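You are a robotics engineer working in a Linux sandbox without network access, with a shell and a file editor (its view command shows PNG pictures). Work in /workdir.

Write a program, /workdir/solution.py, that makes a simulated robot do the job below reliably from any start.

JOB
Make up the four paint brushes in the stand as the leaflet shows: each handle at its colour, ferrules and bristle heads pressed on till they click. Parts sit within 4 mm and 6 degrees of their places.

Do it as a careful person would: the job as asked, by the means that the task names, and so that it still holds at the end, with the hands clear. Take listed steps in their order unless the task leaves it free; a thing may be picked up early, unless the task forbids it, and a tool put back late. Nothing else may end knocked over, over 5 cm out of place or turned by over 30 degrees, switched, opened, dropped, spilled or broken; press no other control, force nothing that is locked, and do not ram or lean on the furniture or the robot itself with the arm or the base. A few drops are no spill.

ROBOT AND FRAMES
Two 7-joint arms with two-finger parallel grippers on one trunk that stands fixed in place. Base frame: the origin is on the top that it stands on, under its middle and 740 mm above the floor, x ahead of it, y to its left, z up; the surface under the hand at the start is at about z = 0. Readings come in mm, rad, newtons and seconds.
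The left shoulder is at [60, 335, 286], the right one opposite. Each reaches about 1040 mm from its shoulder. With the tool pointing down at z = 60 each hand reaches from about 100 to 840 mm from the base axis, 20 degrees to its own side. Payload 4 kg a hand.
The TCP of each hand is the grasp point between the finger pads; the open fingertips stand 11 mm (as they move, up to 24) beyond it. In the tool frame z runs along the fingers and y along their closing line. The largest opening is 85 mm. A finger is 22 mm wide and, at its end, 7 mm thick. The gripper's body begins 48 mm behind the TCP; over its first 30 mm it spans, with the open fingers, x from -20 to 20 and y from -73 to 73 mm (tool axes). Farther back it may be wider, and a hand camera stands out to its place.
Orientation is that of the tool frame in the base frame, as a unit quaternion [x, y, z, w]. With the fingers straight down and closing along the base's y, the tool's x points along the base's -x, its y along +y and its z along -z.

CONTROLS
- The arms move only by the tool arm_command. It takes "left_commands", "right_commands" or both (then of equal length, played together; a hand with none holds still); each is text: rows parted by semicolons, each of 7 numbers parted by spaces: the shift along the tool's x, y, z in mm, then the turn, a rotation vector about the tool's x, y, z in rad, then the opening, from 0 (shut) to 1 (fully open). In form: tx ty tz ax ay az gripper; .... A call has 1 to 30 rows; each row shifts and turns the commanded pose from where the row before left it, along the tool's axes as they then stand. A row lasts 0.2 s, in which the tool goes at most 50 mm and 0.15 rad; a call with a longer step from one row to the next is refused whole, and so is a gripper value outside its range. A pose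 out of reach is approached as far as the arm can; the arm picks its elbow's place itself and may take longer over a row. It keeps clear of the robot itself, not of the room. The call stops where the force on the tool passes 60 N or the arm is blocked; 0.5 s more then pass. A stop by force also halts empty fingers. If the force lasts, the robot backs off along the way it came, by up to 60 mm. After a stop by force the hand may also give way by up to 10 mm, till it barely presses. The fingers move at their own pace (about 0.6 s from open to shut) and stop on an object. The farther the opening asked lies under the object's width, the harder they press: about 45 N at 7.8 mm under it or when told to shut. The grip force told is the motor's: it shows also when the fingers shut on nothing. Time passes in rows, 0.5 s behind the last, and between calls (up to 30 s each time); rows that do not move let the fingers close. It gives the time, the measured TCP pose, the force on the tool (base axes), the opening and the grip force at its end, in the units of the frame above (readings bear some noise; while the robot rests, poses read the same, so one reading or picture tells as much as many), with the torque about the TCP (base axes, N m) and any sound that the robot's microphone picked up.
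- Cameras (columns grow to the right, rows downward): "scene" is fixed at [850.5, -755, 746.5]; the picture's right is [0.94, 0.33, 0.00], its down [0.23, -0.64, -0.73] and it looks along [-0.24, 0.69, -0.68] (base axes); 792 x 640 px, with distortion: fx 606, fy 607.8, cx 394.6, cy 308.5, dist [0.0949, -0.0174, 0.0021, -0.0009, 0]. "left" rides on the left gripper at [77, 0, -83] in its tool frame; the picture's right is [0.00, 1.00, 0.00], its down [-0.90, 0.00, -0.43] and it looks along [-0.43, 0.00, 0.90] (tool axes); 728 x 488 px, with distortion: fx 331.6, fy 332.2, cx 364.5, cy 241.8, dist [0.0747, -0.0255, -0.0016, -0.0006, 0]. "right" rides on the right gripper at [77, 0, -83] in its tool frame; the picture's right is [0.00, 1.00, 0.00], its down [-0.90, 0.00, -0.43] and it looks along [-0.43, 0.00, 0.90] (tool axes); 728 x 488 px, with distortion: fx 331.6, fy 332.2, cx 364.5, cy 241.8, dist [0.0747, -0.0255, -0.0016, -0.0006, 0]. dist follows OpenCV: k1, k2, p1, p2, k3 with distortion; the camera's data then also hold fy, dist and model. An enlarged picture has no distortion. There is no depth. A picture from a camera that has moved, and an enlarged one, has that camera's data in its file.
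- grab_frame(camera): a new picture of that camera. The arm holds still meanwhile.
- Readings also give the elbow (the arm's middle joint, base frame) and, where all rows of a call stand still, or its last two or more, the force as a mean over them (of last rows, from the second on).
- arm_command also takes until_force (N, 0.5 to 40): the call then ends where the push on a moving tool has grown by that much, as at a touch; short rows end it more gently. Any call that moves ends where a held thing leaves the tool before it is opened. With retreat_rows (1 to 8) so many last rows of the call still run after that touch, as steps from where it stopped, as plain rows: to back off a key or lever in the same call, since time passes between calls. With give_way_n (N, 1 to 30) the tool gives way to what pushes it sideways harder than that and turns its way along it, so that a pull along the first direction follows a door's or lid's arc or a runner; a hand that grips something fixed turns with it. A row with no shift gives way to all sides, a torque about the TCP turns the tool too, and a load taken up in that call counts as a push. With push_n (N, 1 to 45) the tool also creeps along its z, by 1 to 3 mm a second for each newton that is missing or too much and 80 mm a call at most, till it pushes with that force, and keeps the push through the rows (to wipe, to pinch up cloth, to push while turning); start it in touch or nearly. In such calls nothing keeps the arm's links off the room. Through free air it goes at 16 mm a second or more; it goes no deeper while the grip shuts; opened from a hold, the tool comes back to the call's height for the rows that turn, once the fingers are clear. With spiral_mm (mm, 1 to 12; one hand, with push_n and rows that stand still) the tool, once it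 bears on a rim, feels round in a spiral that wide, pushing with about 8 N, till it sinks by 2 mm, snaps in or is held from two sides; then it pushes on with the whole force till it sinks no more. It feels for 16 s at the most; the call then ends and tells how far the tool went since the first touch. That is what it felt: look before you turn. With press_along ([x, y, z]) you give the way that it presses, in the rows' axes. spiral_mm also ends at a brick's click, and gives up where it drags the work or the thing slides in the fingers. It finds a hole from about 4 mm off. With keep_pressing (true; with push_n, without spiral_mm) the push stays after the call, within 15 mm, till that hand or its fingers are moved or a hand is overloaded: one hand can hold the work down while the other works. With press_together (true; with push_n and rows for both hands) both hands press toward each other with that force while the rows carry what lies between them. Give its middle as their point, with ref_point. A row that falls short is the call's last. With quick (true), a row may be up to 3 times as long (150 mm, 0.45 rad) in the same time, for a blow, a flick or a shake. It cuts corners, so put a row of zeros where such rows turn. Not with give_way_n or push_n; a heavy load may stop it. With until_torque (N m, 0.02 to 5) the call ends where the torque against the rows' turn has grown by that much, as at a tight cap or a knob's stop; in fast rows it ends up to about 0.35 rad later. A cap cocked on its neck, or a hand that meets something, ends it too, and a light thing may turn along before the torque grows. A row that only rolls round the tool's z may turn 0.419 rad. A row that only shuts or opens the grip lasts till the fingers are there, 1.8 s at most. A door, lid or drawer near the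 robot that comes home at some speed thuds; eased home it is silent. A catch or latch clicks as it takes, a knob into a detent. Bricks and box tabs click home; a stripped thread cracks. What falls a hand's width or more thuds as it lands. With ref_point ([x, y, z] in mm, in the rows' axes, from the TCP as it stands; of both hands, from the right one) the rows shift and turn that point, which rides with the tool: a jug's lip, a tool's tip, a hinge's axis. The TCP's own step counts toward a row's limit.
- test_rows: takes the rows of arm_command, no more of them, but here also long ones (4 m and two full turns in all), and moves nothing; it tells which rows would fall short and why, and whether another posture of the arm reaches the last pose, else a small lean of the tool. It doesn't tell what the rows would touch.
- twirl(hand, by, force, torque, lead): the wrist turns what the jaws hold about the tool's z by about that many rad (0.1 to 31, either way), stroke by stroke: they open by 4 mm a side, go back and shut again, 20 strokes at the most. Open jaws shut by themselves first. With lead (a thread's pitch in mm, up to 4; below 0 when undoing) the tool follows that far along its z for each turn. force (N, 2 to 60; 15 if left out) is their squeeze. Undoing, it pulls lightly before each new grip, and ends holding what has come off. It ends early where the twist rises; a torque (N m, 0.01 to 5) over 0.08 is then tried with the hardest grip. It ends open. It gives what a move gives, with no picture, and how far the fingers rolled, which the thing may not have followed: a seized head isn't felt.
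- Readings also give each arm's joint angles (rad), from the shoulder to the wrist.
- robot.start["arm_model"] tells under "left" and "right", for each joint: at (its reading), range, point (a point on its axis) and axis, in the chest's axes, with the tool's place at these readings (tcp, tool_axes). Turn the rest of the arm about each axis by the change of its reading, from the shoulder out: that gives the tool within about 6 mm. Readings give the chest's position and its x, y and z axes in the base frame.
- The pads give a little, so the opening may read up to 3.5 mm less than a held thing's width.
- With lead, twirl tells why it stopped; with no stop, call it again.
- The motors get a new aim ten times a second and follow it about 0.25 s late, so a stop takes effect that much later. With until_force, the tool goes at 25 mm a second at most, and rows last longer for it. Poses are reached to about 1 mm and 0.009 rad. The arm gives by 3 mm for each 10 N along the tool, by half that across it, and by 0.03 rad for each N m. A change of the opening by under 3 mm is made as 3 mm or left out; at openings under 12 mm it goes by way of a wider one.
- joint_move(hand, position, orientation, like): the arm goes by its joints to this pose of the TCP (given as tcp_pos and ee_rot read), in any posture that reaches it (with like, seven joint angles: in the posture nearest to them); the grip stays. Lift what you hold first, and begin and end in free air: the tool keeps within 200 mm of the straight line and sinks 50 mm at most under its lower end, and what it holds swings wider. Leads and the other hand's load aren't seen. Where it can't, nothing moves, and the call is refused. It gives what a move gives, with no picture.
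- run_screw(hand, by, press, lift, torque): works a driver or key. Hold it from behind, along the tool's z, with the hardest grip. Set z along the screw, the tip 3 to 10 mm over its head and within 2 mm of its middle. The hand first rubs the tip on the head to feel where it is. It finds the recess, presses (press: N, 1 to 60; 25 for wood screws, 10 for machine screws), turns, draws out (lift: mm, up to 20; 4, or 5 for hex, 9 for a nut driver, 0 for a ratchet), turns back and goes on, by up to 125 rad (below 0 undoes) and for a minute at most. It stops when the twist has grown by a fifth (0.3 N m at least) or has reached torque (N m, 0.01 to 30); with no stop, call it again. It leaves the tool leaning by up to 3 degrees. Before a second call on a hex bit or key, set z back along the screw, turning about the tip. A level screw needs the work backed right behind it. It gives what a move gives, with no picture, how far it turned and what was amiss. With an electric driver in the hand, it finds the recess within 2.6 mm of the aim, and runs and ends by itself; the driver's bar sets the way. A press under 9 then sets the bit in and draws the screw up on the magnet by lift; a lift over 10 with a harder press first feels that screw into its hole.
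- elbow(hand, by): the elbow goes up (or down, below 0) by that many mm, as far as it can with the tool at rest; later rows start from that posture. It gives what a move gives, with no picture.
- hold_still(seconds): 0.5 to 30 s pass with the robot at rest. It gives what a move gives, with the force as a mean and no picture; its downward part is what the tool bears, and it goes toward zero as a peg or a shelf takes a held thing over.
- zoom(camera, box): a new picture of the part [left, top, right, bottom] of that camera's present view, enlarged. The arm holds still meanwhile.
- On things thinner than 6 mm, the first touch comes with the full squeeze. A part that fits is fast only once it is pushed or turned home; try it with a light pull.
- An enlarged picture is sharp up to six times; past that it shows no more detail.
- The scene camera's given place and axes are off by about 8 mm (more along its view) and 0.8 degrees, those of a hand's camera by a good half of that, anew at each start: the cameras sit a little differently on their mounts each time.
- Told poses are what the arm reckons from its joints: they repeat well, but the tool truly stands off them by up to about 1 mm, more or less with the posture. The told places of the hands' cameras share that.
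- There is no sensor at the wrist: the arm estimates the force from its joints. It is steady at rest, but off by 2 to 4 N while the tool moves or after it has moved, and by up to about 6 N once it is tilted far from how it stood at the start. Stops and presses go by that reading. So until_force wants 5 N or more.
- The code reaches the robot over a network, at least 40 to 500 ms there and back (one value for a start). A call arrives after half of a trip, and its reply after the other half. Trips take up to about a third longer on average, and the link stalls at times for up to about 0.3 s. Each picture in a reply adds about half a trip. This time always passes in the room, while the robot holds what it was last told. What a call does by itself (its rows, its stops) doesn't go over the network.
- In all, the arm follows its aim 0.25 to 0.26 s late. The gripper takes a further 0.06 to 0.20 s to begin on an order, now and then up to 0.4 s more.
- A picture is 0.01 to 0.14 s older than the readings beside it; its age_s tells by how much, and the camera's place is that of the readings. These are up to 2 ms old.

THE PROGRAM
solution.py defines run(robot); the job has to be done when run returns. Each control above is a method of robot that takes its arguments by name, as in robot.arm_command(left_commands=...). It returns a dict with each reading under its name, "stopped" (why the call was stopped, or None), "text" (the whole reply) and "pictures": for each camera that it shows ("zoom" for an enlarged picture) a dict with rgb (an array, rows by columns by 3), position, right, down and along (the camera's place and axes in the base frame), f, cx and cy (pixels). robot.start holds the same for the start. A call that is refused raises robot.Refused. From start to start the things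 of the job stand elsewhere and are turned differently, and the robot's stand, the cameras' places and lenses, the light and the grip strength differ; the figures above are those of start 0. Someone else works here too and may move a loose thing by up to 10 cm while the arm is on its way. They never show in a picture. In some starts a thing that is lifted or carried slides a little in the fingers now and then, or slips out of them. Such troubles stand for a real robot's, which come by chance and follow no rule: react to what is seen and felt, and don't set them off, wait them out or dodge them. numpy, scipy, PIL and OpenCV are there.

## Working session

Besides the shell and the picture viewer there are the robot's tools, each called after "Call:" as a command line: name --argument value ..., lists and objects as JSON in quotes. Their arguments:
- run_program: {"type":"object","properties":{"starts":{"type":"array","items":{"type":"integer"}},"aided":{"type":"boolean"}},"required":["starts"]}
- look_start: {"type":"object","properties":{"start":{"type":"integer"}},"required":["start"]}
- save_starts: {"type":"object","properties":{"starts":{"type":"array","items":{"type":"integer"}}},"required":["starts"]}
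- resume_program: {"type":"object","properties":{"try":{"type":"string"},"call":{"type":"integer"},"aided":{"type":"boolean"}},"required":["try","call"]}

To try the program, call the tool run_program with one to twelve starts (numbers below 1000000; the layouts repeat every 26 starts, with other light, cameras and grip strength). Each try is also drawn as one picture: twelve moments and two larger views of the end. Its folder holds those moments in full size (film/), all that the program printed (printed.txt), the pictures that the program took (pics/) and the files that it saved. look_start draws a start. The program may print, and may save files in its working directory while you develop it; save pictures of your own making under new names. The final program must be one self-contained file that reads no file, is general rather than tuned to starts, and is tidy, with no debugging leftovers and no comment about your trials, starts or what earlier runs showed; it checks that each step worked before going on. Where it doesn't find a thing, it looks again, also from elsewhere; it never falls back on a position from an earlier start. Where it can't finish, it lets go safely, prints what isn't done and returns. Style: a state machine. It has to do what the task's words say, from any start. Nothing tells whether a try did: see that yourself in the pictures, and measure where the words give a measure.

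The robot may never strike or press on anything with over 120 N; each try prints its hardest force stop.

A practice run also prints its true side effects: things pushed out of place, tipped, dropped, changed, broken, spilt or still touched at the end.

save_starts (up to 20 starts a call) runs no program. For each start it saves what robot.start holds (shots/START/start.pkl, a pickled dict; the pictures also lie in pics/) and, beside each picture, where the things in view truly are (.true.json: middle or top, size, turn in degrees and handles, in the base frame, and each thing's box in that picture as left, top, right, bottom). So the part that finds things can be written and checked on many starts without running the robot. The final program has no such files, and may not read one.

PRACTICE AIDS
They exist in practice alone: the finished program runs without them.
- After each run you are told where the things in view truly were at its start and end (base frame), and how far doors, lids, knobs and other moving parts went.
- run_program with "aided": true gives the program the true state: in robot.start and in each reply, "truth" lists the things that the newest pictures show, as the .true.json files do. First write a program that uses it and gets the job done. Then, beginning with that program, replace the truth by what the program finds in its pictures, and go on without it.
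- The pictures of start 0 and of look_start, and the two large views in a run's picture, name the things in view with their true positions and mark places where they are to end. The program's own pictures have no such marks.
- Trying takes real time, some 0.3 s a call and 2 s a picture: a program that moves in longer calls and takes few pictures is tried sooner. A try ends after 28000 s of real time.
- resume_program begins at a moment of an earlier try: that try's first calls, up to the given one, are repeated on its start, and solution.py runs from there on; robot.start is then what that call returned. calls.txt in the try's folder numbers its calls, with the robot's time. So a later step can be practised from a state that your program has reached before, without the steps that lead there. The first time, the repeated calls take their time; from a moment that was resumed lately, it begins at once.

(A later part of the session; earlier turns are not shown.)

```bash
cd /workdir && cat src/d_arm.py src/e_bench.py
```

```text
# ---------------------------------------------------------------- the arms

class Trouble(Exception):
    """A step did not work; the state machine makes things safe and tries again."""


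class NoWay(Trouble):
    """An arm cannot get to a pose; it has not moved."""


class Chain:
    """The kinematics of one arm."""

    SWIVELS = np.radians(np.arange(-50, 51, 10))

    def __init__(self, model, chest):
        self.points, self.axes = [], []
        undo = chest
        for point, axis, angle in zip(model["point"], model["axis"], model["at"]):
            axis = unit(np.array(axis))
            self.points.append(moved(undo, point))
            self.axes.append(undo[:3, :3] @ axis)
            undo = undo @ self.about(np.array(point), axis, -angle)
        self.zero = undo @ pose(np.array(model["tool_axes"]).T, model["tcp"])
        self.signs = np.sign([axis[1] + axis[2] for axis in self.axes])
        self.limits = np.array(model["range"])
        self.shoulder = np.r_[self.points[0][:2], self.points[1][2]]
        self.upper, self.fore, self.hand = np.diff([self.points[k][2] for k in (1, 3, 5)] + [self.zero[2, 3]])

    @staticmethod
    def about(point, axis, angle):
        spin = rotation(axis * angle)
        return pose(spin, point - spin @ point)

    def forward(self, joints):
        """The tool's pose and the elbow's place."""
        total = np.eye(4)
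        for k in range(7):
            if k == 3:
                elbow = moved(total, self.points[3])
            total = total @ self.about(self.points[k], self.axes[k], joints[k])
        return total @ self.zero, elbow

    def links(self, tool, elbow):
        """Boxes round the upper arm and the forearm."""
        wrist = moved(tool, -self.hand * Z)
        boxes = Boxes.of()
        for a, b in ((self.shoulder + 0.3 * (elbow - self.shoulder), elbow), (elbow, wrist)):
            boxes += Boxes.of((-46, 46, -46, 46, -40, norm(b - a) + 40)).at(frame(b - a, cross(b - a, Z + 0.01), a))
        return boxes

    def posture(self, tool):
        """(cost, joints) of the easiest elbow-up posture that gives this pose, or None."""
        to_wrist = moved(tool, -self.hand * Z) - self.shoulder
        cosine = (to_wrist @ to_wrist - self.upper ** 2 - self.fore ** 2) / (2 * self.upper * self.fore)
        if not np.cos(self.limits[3, 1] - 0.06) < cosine < np.cos(0.3):
            return None
        bend, line = np.arccos(cosine), unit(to_wrist)
        up = unit(Z - line * line[2])
        out = np.outer(np.cos(self.SWIVELS), up) + np.outer(np.sin(self.SWIVELS), cross(line, up))
        raised = np.arctan2(self.fore * np.sin(bend), self.upper + self.fore * cosine)
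        z, y = line * np.cos(raised) + out * np.sin(raised), cross(out, line)
        upper = np.stack([cross(y, z), y, z], axis=2)
        wrist = (upper @ rotation(bend * Y)).transpose(0, 2, 1) @ tool[:3, :3] @ self.zero[:3, :3].T
        ahead, back = self.euler(upper, 1), self.euler(upper, -1)
        shoulder = np.where(np.abs(ahead[:, 2:]) < np.pi / 2, ahead, back)
        joints = np.column_stack([shoulder, np.full(len(out), bend), self.euler(wrist, 1)]) * self.signs
        room = np.delete(np.minimum(joints - self.limits[:, 0], self.limits[:, 1] - joints), 3, axis=1).min(1)
        cost = (np.abs(self.SWIVELS) + 3 * np.maximum(0, 0.4 - room) + 3 * np.maximum(0, 0.5 - joints[:, 5])
                + 3 * max(0, 0.6 - bend, bend - 2.3) + np.maximum(0, np.abs(joints[:, 4]) - 1.5)
                + 0.1 * np.abs(joints[:, 6]))
        cost[(room < 0.08) | (joints[:, 5] < 0.2) | (np.abs(joints[:, 4]) > 2.3)] = np.inf
        best = cost.argmin()
        return (cost[best], joints[best]) if np.isfinite(cost[best]) else None

    @staticmethod
    def unflipped(joints):
        """The same posture, with the shoulder's angles on their usual side."""
        if abs(joints[2]) < np.pi / 2:
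            return joints
        return joints * (1, -1, 1, 1, 1, 1, 1) - np.pi * np.sign(joints) * (1, 0, 1, 0, 0, 0, 0)

    @staticmethod
    def euler(turns, branch):
        """Angles about z, y and z again."""
        return np.column_stack([np.arctan2(branch * turns[:, 1, 2], branch * turns[:, 0, 2]),
                                branch * np.arccos(np.clip(turns[:, 2, 2], -1, 1)),
                                np.arctan2(branch * turns[:, 2, 1], -branch * turns[:, 2, 0])])


FULL_OPENING = 85.0


def tip_reach(opening):
    """How far the fingertips stand beyond the TCP."""
    return np.sqrt(57.5 ** 2 - (opening / 2 - 5.5) ** 2) - 33


@lru_cache(maxsize=None)
def finger_boxes(opening):
    tip, pad = tip_reach(opening), opening / 2
    pieces = ((11, 7, 38, 0), (9, 13, 40, 6), (15, 31, 64, 36))
    return Boxes.of(*[(-half, half, side * pad, side * (pad + thick), tip - rear, tip - front)
                      for side in (-1, 1) for half, thick, rear, front in pieces])


HAND_BODY = Boxes.of((-20, 20, -73, 73, -92, -44), (-38, 38, -42, 42, -140, -72), (-43, 43, -43, 43, -350, -140),
                     (-58, -35, -17, 17, -130, -78), (66, 104, -14, 14, -120, -74), (35, 76, -46, 46, -168, -118))


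def hand_boxes(opening):
    return finger_boxes(round(opening)) + HAND_BODY


def squared(shape, grip):
    """A part's pose in the tool frame once the pads have centred it and turned it square to them."""
    middle = moved(grip, shape.height / 2 * Z)
    closing = max((*grip[:3, :3].T, *-grip[:3, :3].T), key=lambda axis: axis[1])
    return shift(*middle * (1, 0, 1)) @ turn_onto(closing, Y) @ shift(*-middle) @ grip


class Arm:
    """One arm with its gripper: its readings and its plain moves.

    grip is the load's pose in the tool frame; way_out leads back to free air from a tight spot.
    """

    def __init__(self, robot, name):
        start = robot.start
        self.robot, self.name = robot, name
        self.side = 1 if name == "left" else -1
        self.chain = Chain(start["arm_model"][name], pose(np.array(start["chest axes"]).T, start["chest position"]))
        self.load = self.grip = self.way_out = None
        self.parked = self.clicked = False
        self.read(start)
        self.asked = FULL_OPENING
        self.camera = Camera(robot, name, self)

    def read(self, reply):
        """Take over the readings of a reply; the load rides along."""
        get = lambda key: reply[f"{self.name}_{key}"]
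        self.tool = pose(Rotation.from_quat(get("ee_rot")).as_matrix(), get("tcp_pos"))
        self.joints, self.elbow = np.array(get("joint angles")), np.array(get("elbow"))
        self.force, self.opening = np.array(get("contact_force")), get("width")
        self.clicked |= any(sound in reply["text"].partition("heard:")[2] for sound in ("snap", "click"))
        if self.load:
            self.load.pose = self.tool @ self.grip
        dev_reply(self, reply)  #DEV
        return reply

    def boxes(self):
        return hand_boxes(self.opening).at(self.tool) + self.chain.links(self.tool, self.elbow)

    def own_blockers(self):
        """The pieces of the hand that its own camera has in front of it."""
        return (finger_boxes(int(self.opening + 1.5)) + Boxes.of((-20, 20, -73, 73, -92, -44))).at(self.tool)

    def send(self, steps, **options):
        """Play rows, in as many calls as they need; returns the last reply."""
        for first in range(0, len(steps), 30):
            rows = (" ".join(f"{value:.5f}" for value in (*step, self.asked / FULL_OPENING))
                    for step in steps[first:first + 30])
            reply = self.read(self.robot.arm_command(**{f"{self.name}_commands": ";".join(rows)}, **options))
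            if reply["stopped"]:
                break
        if self.load and "left the tool" in str(reply["stopped"]):
            self.read(self.robot.hold_still(seconds=1))
        if self.load and self.opening < 4:
            raise Trouble(f"the {self.load.name} slipped out of the {self.name} hand")
        return reply

    def steps_along(self, poses, pace):
        """Rows from the present pose through the given ones, easing in and out."""
        poses = [self.tool, *poses]
        legs = [to_step(inv(a) @ b) for a, b in zip(poses, poses[1:])]
        marks = np.cumsum([0] + [max(norm(leg[:3]) / pace, norm(leg[3:]) / 0.14, 1e-6) for leg in legs])
        count = int(np.ceil(marks[-1] + 1.2)) if marks[-1] > 0.2 else 1
        speeds = np.ones(count)
        speeds[0], speeds[-1] = 0.5, 0.3
        places = np.interp(np.cumsum(speeds) / speeds.sum() * marks[-1], marks, np.arange(len(poses)))
        legs_at = np.minimum(places.astype(int), len(legs) - 1)
        way = [self.tool] + [poses[k] @ from_step(legs[k] * (place - k)) for k, place in zip(legs_at, places)]
        return [to_step(inv(a) @ b) for a, b in zip(way, way[1:])]

    def move(self, *poses, pace=45.0):
        """Go through free air by way of these poses."""
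        reply = self.send(self.steps_along(poses, pace) + [np.zeros(6)])
        if reply["stopped"]:
            raise Trouble(f"the {self.name} arm was stopped: {reply['stopped']}")

    def raise_elbow(self):
        """The elbow sinks aside as the wrist turns; bring it back up to where the plans have it."""
        posture = self.chain.posture(self.tool)
        sunk = self.chain.forward(posture[1])[1][2] - self.elbow[2] if posture else 0
        if sunk > 12:
            before = self.tool, self.elbow  #DEV
            self.read(self.robot.elbow(hand=self.name, by=float(sunk)))
            dev_log("   elbow", sunk, self.elbow - before[1], distance(before[0], self.tool))  #DEV

    def settle(self, goal, tolerance=0.8):
        """Go to a nearby pose and trim what is left over."""
        for _ in range(3):
            left = to_step(inv(self.tool) @ goal)
            if norm(left[:3]) < tolerance and norm(left[3:]) < tolerance / 80:
                return
            self.move(goal, pace=25.0)
        if norm(self.tool[:3, 3] - goal[:3, 3]) > 3:
            raise Trouble(f"the {self.name} hand did not get to its place")

    def feel(self, goal, force, pace=5.0):
        """Go straight toward a pose until something is touched; returns the distance left."""
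        self.send(self.steps_along([goal], pace), until_force=force)
        return norm(goal[:3, 3] - self.tool[:3, 3])

    @property
    def down(self):
        return -self.tool[2, :3]

    def push(self, force, step=np.zeros(6), **options):
        self.send([step / 3] * 3 + [np.zeros(6)] * 4, push_n=force, press_along=self.down.tolist(), **options)

    def press_home(self):
        """Press down by stages until it clicks, and ease off again; the arm bends aside, which is made up for."""
        start, down, trim, bend = self.tool, self.down, np.zeros(6), np.zeros(6)
        for force in (16, 26, 36, 45, 45):
            if not self.clicked:
                self.push(force, -bend * force - trim)
                trim, off = -bend * force, to_step(inv(start) @ self.tool)
                off[:3] -= down * (off[:3] @ down)
                bend = (off - trim) / force
                dev_log("press", force, self.force, self.clicked, (self.tool - start)[:3, 3], np.degrees(off[3:]))  #DEV
        for _ in range(6):
            if not self.clicked and 30 < self.force[2] < 52:
                self.move(shift(z=-2) @ self.tool)
                dev_log("harder", self.force, self.clicked)  #DEV
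        if self.force[2] > 10:
            self.push(6, -trim)
            dev_log("eased", self.force, (self.tool - start)[:3, 3])  #DEV

    def set_jaws(self, opening):
        opening = float(np.clip(opening, 0, FULL_OPENING))
        if opening != self.asked or abs(opening - self.opening) > 3:
            self.asked = opening
            self.send([np.zeros(6)])

    def take(self, part, width):
        self.set_jaws(0)
        if not -4 < self.opening - width < 2.5:
            raise Trouble(f"the {self.name} hand shut to {self.opening:.0f} mm on the {part.name}, not {width:.0f}")
        self.load, self.grip = part, squared(part.shape, inv(self.tool) @ part.pose)

    def carrying(self, place):
        """The tool's pose that puts the load at this one."""
        return place @ inv(self.grip)

    def back_out(self):
        goal, self.way_out = self.way_out, None
        if goal is not None:
            self.move(goal, pace=20.0)

    def release(self, opening):
        self.load = None
        self.set_jaws(opening)

    def take_posture(self, goal, joints):
        """Go to a pose in the given posture, if the arm finds a way of its own."""
        try:
            self.read(self.robot.joint_move(hand=self.name, position=goal[:3, 3].tolist(), like=joints.tolist(),
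                                            orientation=Rotation.from_matrix(goal[:3, :3]).as_quat().tolist()))
        except self.robot.Refused:
            return False
        return True



# ---------------------------------------------------------------- what is known of the bench

HALF_ROLL = turn(Z, 180)


class Bench:
    """The arms, the cameras and where everything was last seen."""

    def __init__(self, robot):
        self.arms = [Arm(robot, "left"), Arm(robot, "right")]
        self.scene = Camera(robot, "scene")
        self.cameras = [arm.camera for arm in self.arms] + [self.scene]
        self.parts = make_parts()
        self.board = self.stand = None
        self.calibrated = False

    def other(self, arm):
        return self.arms[arm is self.arms[0]]

    def loose_parts(self):
        return [part for part in self.parts if not part.seated and all(arm.load is not part for arm in self.arms)]

    def due_parts(self):
        """The parts that the leaflet's present step still needs."""
        wanted = [part for part in self.parts if not part.seated and not part.skipped]
        return [part for part in wanted if part.kind is wanted[0].kind]

    def place_of(self, part):
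        """Where the part belongs when its brush stands straight."""
        return self.stand @ shift(0, SOCKETS[part.colour] + part.offset, part.level) @ turn(Z, 90)

    def seat_of(self, part):
        """Where the part sits home as its carrier now stands."""
        return part.carrier.pose @ shift(part.offset, 0, part.kind.seat) if part.carrier else self.place_of(part)

    def seat_gap(self, part):
        return (inv(self.seat_of(part)) @ part.pose)[2, 3]

    def supports(self):
        return (TABLE + BOARD + RACK).at(self.board) + STAND.body.at(self.stand)

    def fixtures(self):
        """What the arms' links must clear; until the stand is found, that is anything low."""
        if self.board is None:
            return MAST + Boxes.of((120, 1100, -900, 900, 0, 280))
        return MAST + (LEAFLET_ZONE + WALLS).at(self.board) + self.supports()

    def part_boxes(self, *but):
        return Boxes.union(part.boxes() for part in self.parts if part.pose is not None and part not in but)

    def obstacles(self, *but):
        """What a hand must clear, the other arm and the given parts aside."""
        return self.fixtures() + ARM_FEET + self.part_boxes(*but)

    def ground(self, points):
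        boxes = self.supports()
        local = np.einsum("pbi,bij->pbj", points[:, None] - boxes.middles, boxes.axes)
        over = (np.abs(local[..., :2]) < boxes.halves[:, :2]).all(2)
        return (over * (points[:, 2:] - local[..., 2] + boxes.halves[:, 2])).max(1)

    def on_table(self, points):
        front, along, _ = moved(inv(self.board), points).T
        return (front > -190) & (front < 270) & (np.abs(along) < 600)

    def patch(self, front, along, half_depth, half_length):
        """A flat region of the board."""
        return Boxes.of((-half_depth, half_depth, -half_length, half_length, 9, 30)).at(self.board @ shift(front, along))

    def joint_region(self, part):
        """The region round a held part's lower end and what it goes onto."""
        if part.carrier:
            return Boxes.of((-part.carrier.shape.width / 2, part.carrier.shape.width / 2, -9, 9, -25, 20)).at(
                self.place_of(part) @ shift(-part.offset)).grown(10) + part.boxes().grown(10)
        return Boxes.of((-90, 90, -30, 30, 30, 50)).at(self.place_of(part)) + part.boxes().grown(8)

    def look(self, camera, region=None, doubt=0.01, bare=False):
        """One camera's view of a region, given as boxes; if bare, only the arms count as in the way."""
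        blockers = Boxes.union(arm.own_blockers() if arm is camera.arm else arm.boxes() for arm in self.arms)
        if self.calibrated and not bare:
            blockers += (RACK.grown(-0.7) + LEAFLET_ZONE).at(self.board) + STAND.core.at(self.stand)
        return camera.look(blockers, region and region.corners(4), doubt)

    def hand_views(self, region, arm):
        """Views of a region from both hands; this arm's is trusted most."""
        views = [self.look(arm.camera, region, 0.2), self.look(self.other(arm).camera, region, 0.9)]
        return [view for view in views if view]

    def views(self, region, arm=None, count=2):
        """Views of a region: the working arm's, which is trusted most, and those of other cameras."""
        views = []
        for camera in sorted(self.cameras, key=lambda camera: (camera.arm is not arm, camera.arm is not None)):
            if len(views) < count and (view := self.look(camera, region, 0.2 if arm and camera.arm is arm else 0.9)):
                views.append(view)
        return views

    def balance(self, camera, view):
        """Learn from a new view how the board looks to its camera, and take that cast out of the view."""
        spots = moved(self.board, list(itertools.product((-75, 65, 90), range(-200, 201, 20), [BOARD_TOP])))
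        spots, old_tint = spots[view.shows(spots)], camera.tint
        if len(spots):
            camera.board_colours.extend(view.sample(view.project(spots)[0], 2) + old_tint)
            view.colours += np.float32(old_tint - camera.tint)

    def sighting(self, camera, margin):
        """(camera, view, fit) of the stand, sought within a margin round its known place; or None."""
        view = self.look(camera, STAND.body.at(self.stand).grown(margin), bare=True)
        if view and not self.calibrated:
            self.balance(camera, view)
        found = view and sight_stand(view)
        return found and (camera, view, found)

    def calibrate_hands(self, sightings):
        self.stand, errors = solve_mounts(sightings, levelled(sightings[0][2].pose))
        self.board = self.stand
        for camera, error in errors.items():
            camera.error = camera.error @ error

    def calibrate_scene(self):
        """Set the scene camera so that it sees the stand where the hands' cameras do: roughly, then by the whole board."""
        def correct(camera, view, found):
            camera.error = camera.error @ inv(view.pose) @ self.stand @ inv(found.pose) @ view.pose

        if not (sighting := self.sighting(self.scene, 80)):
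            raise Trouble("the stand does not show from the scene camera")
        correct(*sighting)
        regions = STAND.body.at(self.stand).grown(25), self.patch(65, 230, 200, 230), self.patch(65, -230, 200, 230)
        views = [view for region in regions if (view := self.look(self.scene, region, bare=True))]
        for view in views:
            self.balance(self.scene, view)
        found = fit(STAND, self.stand, views, spread(12, 1), 8, STAND_TOP)
        dev_fit("scene", None, found, views)  #DEV
        if found.outline < 0.55:
            raise Trouble("the scene camera does not see the stand where the hands' cameras do")
        correct(self.scene, views[0], found)
        self.calibrated = True

    def forget(self, part):
        part.pose, part.seated, part.home = None, False, False

    def past_others(self, views, *parts):
        """The views with all parts but these counted as in the way."""
        return [view.behind(self.part_boxes(*parts).grown(-0.8)) for view in views]

    def note_grooves(self, part, views):
        """Turn a ferrule's pose over if its grooves show at the other end."""
        if part.kind is FERRULE:
            part.grooves += groove_sign(part.shape, part.pose, views)
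            if part.grooves < 0:
                part.pose, part.grooves = part.pose @ shift(z=part.shape.height) @ turn(Y, 180), -part.grooves

    def track(self, part, views, reach=7):
        """Renew a loose part's pose, or forget it if the part is no longer there."""
        views = self.past_others(views, part)
        found = fit_resting(part.shape, part.pose, views, self.ground, reach)
        dev_fit("track", part, found, views)  #DEV
        there = (found.merit > FAIR_MERIT or found.outline > 0.52) and found.boxes().gap(self.part_boxes(part)) > -6
        part.pose = found.pose if there else None
        if there:
            self.note_grooves(part, views)
        return there

    def refresh(self, views):
        """Check the loose parts that the views show well, and search for those that are missing."""
        for part in self.loose_parts():
            if part.pose is not None:
                clear = [view for view in self.past_others(views, part)
                         if view.shows(part.boxes().grown(-2).corners(3)).mean() > 0.7]
                if clear and fit(part.shape, part.pose, clear, spread(0.7, 1), 3).merit < FAIR_MERIT + 0.05:
                    self.track(part, views)
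        missing = [part for part in self.loose_parts() if part.pose is None]
        for found in search([part.shape for part in missing], views, self.ground, self.on_table, self.part_boxes()):
            part = next(part for part in missing if part.shape is found.shape and part.pose is None)
            part.pose, part.grooves = found.pose, 0.1
            dev_fit("found", part, found, views)  #DEV
            self.note_grooves(part, self.past_others(views, part))

    def look_round(self, arm):
        """See what lies on the board round a hand, without moving."""
        front, along, _ = moved(inv(self.board), arm.tool[:3, 3])
        views = self.look(arm.camera, doubt=0.5), self.look(self.scene, self.patch(front, along, 170, 170), 0.9)
        self.refresh([view for view in views if view])

    def measure_grip(self, arm, views):
        """Renew where the load sits in the fingers, where it may have slid or swung; returns whether it showed well."""
        part = arm.load
        views, grip = self.past_others(views, part), squared(part.shape, arm.grip)
        pads = shift(z=tip_reach(arm.opening) - 7)
        closing = np.abs(grip[1, :3]) > 0.7
        slack = spread(np.where(closing, 0.4, 3.0), np.where(closing, 4.0, 0.6))
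        pivot_z = (inv(grip) @ pads)[2, 3]
        changes = [(abs(angle), pads @ turn(Y, angle) @ inv(pads)) for angle in (0, -7, 7, -15, 15, -25, 25, -37, 37, -50, 50)]
        changes += [(15, shift(x, 0, z)) for x, z in ((9, 0), (-9, 0), (0, 9), (0, -9))]
        fits = []
        for size in sorted({size for size, _ in changes}):
            fits += [fit(part.shape, arm.tool @ change @ grip, views, slack, 8, pivot_z)
                     for its_size, change in changes if its_size == size]
            best = max(fits, key=lambda found: found.share)
            if best.share > 0.6 - size / 200:
                break
        dev_fit("grip", part, best, views)  #DEV
        if best.share < 0.3:
            raise Trouble(f"the {part.name} does not show in the {arm.name} hand")
        part.pose = best.pose
        self.note_grooves(part, views)
        arm.grip = inv(arm.tool) @ part.pose
        return best.merit > POOR_MERIT

    def measure_seated(self, part, views):
        """Renew the poses of a brush's parts from this one; the brush can lean in its socket."""
        found = fit(part.shape, self.place_of(part), self.past_others(views, part), spread(0.7, (1.5, 1.5, 2.5)), 8,
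                    pivot_z=45 - part.level)
        dev_fit("seated", part, found, self.past_others(views, part))  #DEV
        if found.merit < POOR_MERIT:
            return False
        lean = found.pose @ inv(self.place_of(part))
        for mate in self.parts:
            if mate.seated and mate.colour == part.colour:
                mate.pose = lean @ self.place_of(mate)
        return True

    def measure_carrier(self, part, views):
        """Renew the pose of what a part goes onto; if it is not there, look for the stand again."""
        if part.carrier and self.measure_seated(part.carrier, views):
            return
        if not part.carrier:
            found = fit(STAND, self.stand, self.past_others(views), spread(0.7, 0.1), 2.5, STAND_TOP)
            dev_fit("stand", None, found, self.past_others(views))  #DEV
            if found.firmness > 0.5:
                return
        sighting = self.sighting(self.scene, 100)
        if not sighting or (distance(sighting[2].pose, self.stand) < (3, 1)).all():
            return
        change = levelled(sighting[2].pose) @ inv(self.stand)
        self.stand = change @ self.stand
        for mate in self.parts:
            if mate.seated:
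                mate.pose = change @ mate.pose
```

```bash
cd /workdir && cat src/f_planner.py
```

```text
# ---------------------------------------------------------------- planning

CLEARANCE, ELBOW_ROOM = 25.0, 65.0
TABLE_FRONT, LEAFLET_FOOT = 255.0, -170.0


@dataclass
class Hold:
    """A way to hold a part: the tool's pose in the part's frame, and the width between the pads."""
    cost: float
    tool: np.ndarray
    width: float


@dataclass
class Grasp:
    """A hold for one arm, with the opening to come in with and the way back to where the tips are clear."""
    cost: float
    arm: Arm
    part: Part
    hold: Hold
    opening: float
    standoff: float
    direct: bool

    def tool(self, back=0.0):
        return self.part.pose @ self.hold.tool @ shift(z=-back)


def cheapest(options, extra_cost):
    """The (total cost, option) that is least; options are (cost, ...) tuples. None if none will do."""
    best = None
    for option in sorted(options, key=lambda option: option[0]):
        if best and option[0] >= best[0] - 0.35:
            break
        total = option[0] + extra_cost(*option[1:])
        if total < (best[0] if best else np.inf):
            best = (total, *option[1:])
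    return best


def holds_at(cost, point, down, closing, width, tilts, beyond=lambda tilt: 8):
    """Holds that tilt about the closing line through a point, the tips `beyond(tilt)` past it."""
    return [Hold(cost + (tilt / 25) ** 2, shift(*point) @ turn(closing, tilt) @ frame(down, side * closing)
                 @ shift(z=beyond(np.radians(tilt)) - tip_reach(width)), width)
            for tilt in tilts for side in (1, -1)]


def top_holds(part):
    """Holds by the faces from the top end: the ones for seating a part."""
    return [hold for k, height in enumerate(part.kind.top_holds)
            for hold in holds_at(k, (height + 9) * Z, -Z, Y, part.kind.thickness, range(-32, 33, 8), lambda tilt: 9)]


def flat_holds(part, up):
    """Holds by the sides or the ends, from the face that is up: the ones for a part that lies flat."""
    kind = part.kind
    places = [(0.4 * k, z * Z, X, part.width) for k, z in enumerate(kind.side_holds)]
    if kind is not HANDLE:
        places += [(abs(x) / 30, x * X + part.shape.height / 2 * Z, Z, kind.length)
                   for x in np.array([0, -1, 1]) * (part.width / 2 - 11)]
    return [hold for cost, point, closing, width in places for gap in (2.0, 4.5)
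            for hold in holds_at(cost + 0.3 * (gap - 2), point, -up, closing, width, range(-54, 55, 9),
                                 lambda tilt: (kind.thickness / 2 - gap - 11 * abs(np.sin(tilt))) / np.cos(tilt))]


def resting_holds(part):
    """The holds in which a part can be lifted from where it rests."""
    kind, height = part.kind, part.shape.height
    up = max((X, Y, Z, -X, -Y, -Z), key=lambda axis: part.pose[2, :3] @ axis)
    if part.seated or kind is HANDLE and up[2] > 0:
        return top_holds(part)
    if up[2] > 0:
        return top_holds(part) + holds_at(2, (height - 15) * Z, -Z, X, part.width, range(-54, 55, 18))
    if up[2] < 0:
        return (holds_at(0, 10 * Z, Z, X, part.width, (-35, -20, 20, 35))
                + holds_at(1, 1 * Z, Z, Y, kind.thickness, (-35, -20, 20, 35)))
    if up[0]:
        brink = up * (part.width / 2 - 10)
        return (holds_at(0, brink + 6 * Z, -up, Y, kind.thickness, range(-45, 46, 15))
                + holds_at(1, brink + height / 2 * Z, -up, Z, kind.length, range(-45, 46, 15)) * (kind is not HANDLE))
    return flat_holds(part, up)


def hold_of(arm):
    return Hold(0.0, inv(arm.grip), arm.opening)


def is_top_hold(tool):
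    return tool[2, 2] < -0.7 and abs(tool[1, 1]) > 0.9


def dangles(part, hold):
    """Whether this is a handle held from its top end, which cannot be laid flat on the board."""
    return part.kind is HANDLE and is_top_hold(hold.tool)


def standoff(part, hold):
    """How far back along the tool the fingertips are clear of the part."""
    return tip_reach(hold.width) + 14 - part.shape.body.at(inv(hold.tool)).corners()[:, 2].min()


def fall_risk(points):
    """How bad it would be to lose a part at these points of the board's frame: it may bounce out of reach."""
    front, _, height = np.transpose(points)
    return height / 100 + 30 * np.exp(-(2 * np.subtract.outer((TABLE_FRONT, LEAFLET_FOOT), front) / height) ** 2).sum(0)


def swing(arm, goal, vias=(), count=None):
    """The (tool, elbow) along a way in joint space."""
    chain, weights = arm.chain, (1.5, 1.5, 1, 1.3, 1, 1, 0.5)
    if not (posture := chain.posture(goal)):
        raise NoWay(f"a pose is out of the {arm.name} arm's reach")
    stops = [chain.unflipped(arm.joints), *vias, posture[1]]
    errors = inv(chain.forward(stops[0])[0]) @ arm.tool, inv(chain.forward(stops[-1])[0]) @ goal
    count = count or int(norm(np.diff(stops, axis=0) * weights, axis=1).sum() / 0.08) + 3
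    for share, joints in zip(np.linspace(0, 1, count), evenly(stops, count, weights)):
        tool, elbow = chain.forward(joints)
        yield tool @ between(*errors, share), elbow


def swept(arm, goal):
    """The room that an arm takes on its straight way to a pose."""
    return Boxes.union(hand_boxes(FULL_OPENING).at(tool) + arm.chain.links(tool, elbow)
                       for tool, elbow in itertools.islice(swing(arm, goal, count=6), 1, None))


def joint_ways(arm, goal):
    """Ways in joint space, from the straight one to ever wider detours."""
    chain, random = arm.chain, np.random.default_rng(0)
    start, end = chain.unflipped(arm.joints), chain.posture(goal)[1]
    lift = -np.eye(7)[1] * chain.signs[1]
    low, high = chain.limits[:, 0] + 0.15, chain.limits[:, 1] - 0.1
    low[[3, 5]] = 0.35
    detours = [()]
    for scatter in np.linspace(0, 0.45, 240):
        shares = np.sort(random.choice((0, 0, 0.3, 0.5, 0.7, 1, 1), 2))[:, None]
        vias = start + shares * (end - start) + random.uniform(0, 0.55, (2, 1)) * lift
        vias += scatter * random.normal(size=(2, 7)) * (1, 0.3, 0, 1, 0, 0.7, 0.7)
        detours.append(np.clip(vias, low, high))
    detours.sort(key=lambda vias: norm(np.diff([start, *vias, end], axis=0)[:, :6], axis=1).sum())
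    return (swing(arm, goal, vias) for vias in detours)


def low_ways(arm, goal, board):
    """Ways for a load that run low along the board, the safest first; the elbow is None where the arm can't follow."""
    turns = [tool[:3, :3] for tool, _ in swing(arm, goal, count=50)]
    start, end = moved(inv(board), (arm.tool[:3, 3], goal[:3, 3]))
    lines = [evenly([start, (first, start[1], height), (front, end[1], height), (last, end[1], max(height, end[2])), end],
                    len(turns))
             for front in (end[0], 60, 85, 120) for height in (start[2], 75, 100, 130, 170, 240, 320)
             for first in {start[0], front} for last in {end[0], front}]
    lines.sort(key=lambda line: norm(np.diff(line, axis=0), axis=1) @ (0.5 + fall_risk(line[1:])))

    def follow(line):
        joints = arm.joints
        for tool in map(pose, turns, moved(board, line)):
            posture = arm.chain.posture(tool)
            if not posture or np.abs(posture[1] - joints)[4:].max() > 1.5:
                yield tool, None
                return
            joints = posture[1]
            yield tool, arm.chain.forward(joints)[1]

    return map(follow, lines)


class Planner:
    """Chooses grasps, meeting places and ways that the arms can reach and that touch nothing."""

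    def __init__(self, bench):
        self.bench = bench

    @staticmethod
    def links(arm, tool):
        posture = arm.chain.posture(tool)
        return arm.chain.links(tool, arm.chain.forward(posture[1])[1] if posture else arm.elbow)

    def effort(self, arm, *tools):
        """The cost of going through these nearby poses in one posture; infinite if out of reach."""
        postures = []
        for tool in tools:
            postures.append(arm.chain.posture(tool))
            if postures[-1] is None or abs(postures[-1][1][6] - postures[0][1][6]) > 1.5:
                return np.inf
        gap = self.links(arm, tools[0]).gap(self.bench.fixtures(), ELBOW_ROOM)
        return max(cost for cost, _ in postures) + (ELBOW_ROOM - gap) / 25 if gap > 15 else np.inf

    def free_effort(self, arm, tool, obstacles):
        """The cost of a pose in free air."""
        effort = self.effort(arm, tool)
        return effort if effort < np.inf and hand_boxes(FULL_OPENING).at(tool).gap(obstacles) > CLEARANCE else np.inf

    def hover(self, part):
        """Where a held part is measured before it is seated: above its place, and aside so as not to hide it."""
        return self.bench.place_of(part) @ shift(0, 24 if part.carrier else 0, part.kind.depth + 14)

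    def seating(self, arm, part, tool):
        """(cost, roll) of the better of the two ways round to seat a part held in a top hold, or None."""
        place, obstacles = self.bench.place_of(part), self.bench.obstacles(part)

        def effort(roll):
            if hand_boxes(part.kind.thickness).at(place @ roll @ tool).gap(obstacles) < 0.8:
                return np.inf
            return self.effort(arm, place @ shift(z=-15) @ roll @ tool, self.hover(part) @ shift(z=20) @ roll @ tool)

        return cheapest([(0, np.eye(4)), (0, HALF_ROLL)], effort) if is_top_hold(tool) else None

    def takeovers(self, taker, part, hold):
        """(cost, hold) for each way in which the taker can take a part over to seat it or, if it dangles, to lay it down."""
        giver = hand_boxes(hold.width).at(hold.tool) + finger_boxes(round(min(hold.width + 12, 85))).at(hold.tool)
        back, options = dangles(part, hold), []
        for new in flat_holds(part, Y) + flat_holds(part, -Y) if back else top_holds(part):
            gap = hand_boxes(new.width + 14).at(new.tool).gap(giver)
            if gap > 1.2 and HAND_BODY.at(new.tool).gap(giver) > 4:
                onward = [0] if back else self.seating(taker, part, new.tool)
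                if onward:
                    options.append((new.cost + onward[0] + max(0, 3 - gap), new))
        return options

    def opening_for(self, part, hold, obstacles):
        """(cost, opening) with which the fingers get round the part best, or None."""
        tool = part.pose @ hold.tool
        supports = self.bench.supports()

        def crowding(opening):
            swept = hand_boxes(hold.width).at(tool) + Boxes.union(
                hand_boxes(opening).at(tool @ shift(z=-back)) for back in (0, 20, 45))
            if swept.gap(supports) < 0.9 or (gap := swept.at(shift(z=5)).gap(obstacles)) < 0.9:
                return np.inf
            return 0.5 * max(0, 5 - gap)

        return cheapest([(cost, min(hold.width + play, FULL_OPENING)) for cost, play in ((0, 16), (0.5, 9), (1.2, 5))],
                        crowding)

    def grasp(self, part, direct, obstacles=None, like=None):
        """The best grasp of a resting part; if direct, one from which it can be seated without a set-down."""
        obstacles = obstacles or self.bench.obstacles(part)

        def effort(arm, hold):
            tool = part.pose @ hold.tool
            cost = self.effort(arm, tool, tool @ shift(z=-standoff(part, hold) - 25), shift(z=35) @ tool)
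            if cost == np.inf or not (opening := self.opening_for(part, hold, obstacles)):
                return np.inf
            if direct and is_top_hold(hold.tool):
                cost += (self.seating(arm, part, hold.tool) or [np.inf])[0]
            elif direct:
                cost += min((cost for cost, _ in self.takeovers(self.bench.other(arm), part, hold)), default=np.inf)
            return cost + opening[0]

        def wariness(arm, hold):
            return sum(0.5 + 1.5 * (distance(failure.hold.tool, hold.tool) < (10, 15)).all()
                       for failure in part.failures if failure.arm is arm)

        options = [(hold.cost + wariness(arm, hold), arm, hold) for arm in self.bench.arms for hold in resting_holds(part)
                   if not like or arm is like.arm and (distance(like.hold.tool, hold.tool) < (18, 12)).all()]
        best = cheapest(options, effort)
        if not best:
            return None
        cost, arm, hold = best
        return Grasp(cost, arm, part, hold, self.opening_for(part, hold, obstacles)[1], standoff(part, hold), direct)

    def meeting(self, giver, part, hold):
        """(cost, the part's pose, the taker's hold) for a hand-over, low above the board if it can be; or None."""
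        bench, taker = self.bench, self.bench.other(giver)
        obstacles = bench.obstacles(part)
        wish = moved(inv(bench.board), (part.middle + bench.place_of(part)[:3, 3]) / 2)[1]
        spots = [(fall_risk(spot) / 1.5 + abs(spot[1] - wish) / 400, moved(bench.board, spot))
                 for spot in itertools.product((30, 90, 130), range(-240, 241, 80), (65, 105, 150, 220, 320))]
        turns = [(abs(yaw) / 90 + abs(pitch) / 60 + lean / 60, turn(Z, yaw) @ turn(Y, -lean) @ turn(X, pitch))
                 for yaw in range(-66, 67, 22) for pitch in (0, -20, 20) for lean in (0, 20, 40)]
        options = []
        takeovers = sorted(self.takeovers(taker, part, hold), key=lambda option: option[0])
        for cost, new in takeovers[:4 if dangles(part, hold) else 2]:
            ways = hold.tool[:3, 2], new.tool[:3, 2]
            facing = frame(-Z, taker.side * Y) @ inv(frame(ways[0] + ways[1], ways[0] - ways[1], part.shape.height / 2 * Z))
            options += [(cost + spot_cost + turn_cost, spot, turned, facing, new)
                        for spot_cost, spot in spots for turn_cost, turned in turns]

        def effort(spot, turned, facing, new):
            place, cost, links = shift(*spot) @ turned @ facing, 0.0, []
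            for arm, held in ((taker, new), (giver, hold)):
                tools = place @ held.tool, place @ held.tool @ shift(z=-standoff(part, held) - 25)
                cost += self.effort(arm, *tools)
                if cost == np.inf or Boxes.union(hand_boxes(held.width + 14).at(tool) for tool in tools).gap(obstacles) < 18:
                    return np.inf
                links.append(self.links(arm, tools[0]))
            clear = min(part.shape.body.at(place).gap(obstacles), links[0].gap(links[1]) - 30)
            return cost if clear > 18 else np.inf

        best = cheapest(options, effort)
        return best and (best[0], shift(*best[1]) @ best[2] @ best[3], best[4])

    def set_down_pose(self, arm, part, hold):
        """A free place on the board for a held part, if possible one from which it can be seated; or None."""
        bench, tool = self.bench, hold.tool
        obstacles, others = bench.obstacles(part), bench.part_boxes(part) + RACK.at(bench.board) + STAND.body.at(bench.stand)
        rests = [rest.pose @ roll for rest in part.shape.rests for roll in (np.eye(4), HALF_ROLL)]
        if dangles(part, hold):
            rests = [shift(z=3) @ STANDING @ turn(X, 50)]
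        elif part.kind is FERRULE:
            rests.append(STANDING @ shift(z=part.shape.height) @ turn(X, 180))
        rest = min(rests, key=lambda rest: (rest @ tool)[2, 2] - 0.45 * abs(rest[2, 1]))
        rest = shift(*-moved(rest, part.shape.height / 2 * Z)[:2]) @ rest
        hand = hand_boxes(min(arm.opening + 12, FULL_OPENING)).at(tool)

        def effort(place):
            if part.shape.body.at(place).gap(others) < 12 or hand.at(shift(z=6) @ place).gap(obstacles) < 4:
                return np.inf
            cost = self.effort(arm, place @ tool, shift(z=50) @ place @ tool, place @ tool @ shift(z=-70))
            if cost < np.inf:
                grasp = self.grasp(replace(part, pose=place), True, obstacles)
                cost += grasp.cost / 3 if grasp else 6
            return cost

        places = [bench.board @ shift(front, along) @ turn(Z, yaw) @ rest
                  for front in (92, 130, 20) for along in range(-300, 301, 50) for yaw in range(0, 360, 45)]
        best = cheapest([(norm(place[:2, 3] - (560, 0)) / 100 + distance(place, part.pose)[1] / 200, place)
                         for place in places], effort)

    def viewpoint(self, arm, target, range_, yaw, tilts):
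        """A tool pose from which the hand's camera has the target in the free middle of its picture, or None."""
        aim = self.bench.board @ shift(*target) @ turn(Z, yaw) @ frame(-Z, -X)
        inward = unit(cross(Z, arm.chain.shoulder - aim[:3, 3])) @ aim[:3, :3]
        options = [(abs(tilt - tilts[0]) / 15, aim @ turn(inward, tilt) @ shift(z=-range_) @ turn(X, -13) @ inv(arm.camera.mount))
                   for tilt in tilts]
        obstacles = self.bench.obstacles()
        best = cheapest(options, lambda tool: self.free_effort(arm, tool, obstacles))
        return best[1] if best and best[0] < 3.5 else None

    def parking(self, arm, keep_clear):
        """A pose aside from which the hand's camera sees the stand and which leaves the scene camera's view free."""
        bench = self.bench
        target = moved(bench.stand, 150 * Z)
        watched = Boxes.of((-10, 10, -170, 170, 70, 250), (-80, 220, -400, 380, 10, 40)).at(bench.board).corners(5)
        obstacles = bench.obstacles(arm.load) + Boxes.of((-80, 200, -250, 250, 0, 700)).at(bench.board)
        other, options = bench.other(arm).boxes(), []
        for eye in itertools.product(range(150, 691, 90), np.arange(300, 781, 80) * arm.side, (440,)):
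            outward = unit((eye - target) * (1, 1, 0))
            down = unit(-Z - 0.35 * outward)
            for roll in (0, -40, 40):
                tool = frame(down, cross(down, outward), eye) @ turn(Z, roll) @ shift(*-arm.camera.mount[:3, 3])
                options.append((norm(eye - target) / 300 + abs(roll) / 80, tool))

        def effort(tool):
            cost = self.free_effort(arm, tool, obstacles)
            boxes = hand_boxes(FULL_OPENING).at(tool) + self.links(arm, tool)
            if cost == np.inf or boxes.gap(keep_clear + other) < CLEARANCE:
                return np.inf
            crowding = (ELBOW_ROOM + 15 - boxes.gap(keep_clear, ELBOW_ROOM + 15)) / 15
            return cost + crowding + 12 * boxes.hide(watched, bench.scene.pose[:3, 3]).mean()

        best = cheapest(options, effort)

    def route(self, arm, goal):
        """Tool poses along a way that keeps clear of everything."""
        bench, chain = self.bench, arm.chain
        other = bench.other(arm).boxes()
        obstacles, fixtures = bench.obstacles(arm.load) + other, bench.fixtures() + other
        hand = hand_boxes(arm.opening) + (arm.load.shape.body.at(arm.grip) if arm.load else Boxes.of())

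        def clearance(tool, elbow):
            gap = min(hand.at(tool).gap(obstacles), chain.links(tool, elbow).gap(fixtures))
            if arm.load:
                gap = min(gap, TABLE_FRONT - CLEARANCE - moved(inv(bench.board), tool[:3, 3])[0])
            return gap

        ends = list(swing(arm, goal, count=2))
        places, gaps = np.array([tool[:3, 3] for tool, _ in ends]), np.array([clearance(*end) for end in ends])
        gaps = np.minimum(gaps - 3, 0.7 * gaps)

        def if_clear(way, wanted):
            tools = []
            for tool, elbow in itertools.islice(way, 1, None):
                needed = min(wanted, *gaps + 0.2 * norm(places - tool[:3, 3], axis=1))
                if elbow is None or clearance(tool, elbow) < needed:
                    return None
                tools.append(tool)
            return tools

        for wanted in (17 if arm.load else CLEARANCE, 10):
            for way in itertools.chain(low_ways(arm, goal, bench.board) if arm.load else (), joint_ways(arm, goal)):
                if tools := if_clear(way, wanted):
                    return tools
        raise NoWay(f"no clear way for the {arm.name} arm")
```

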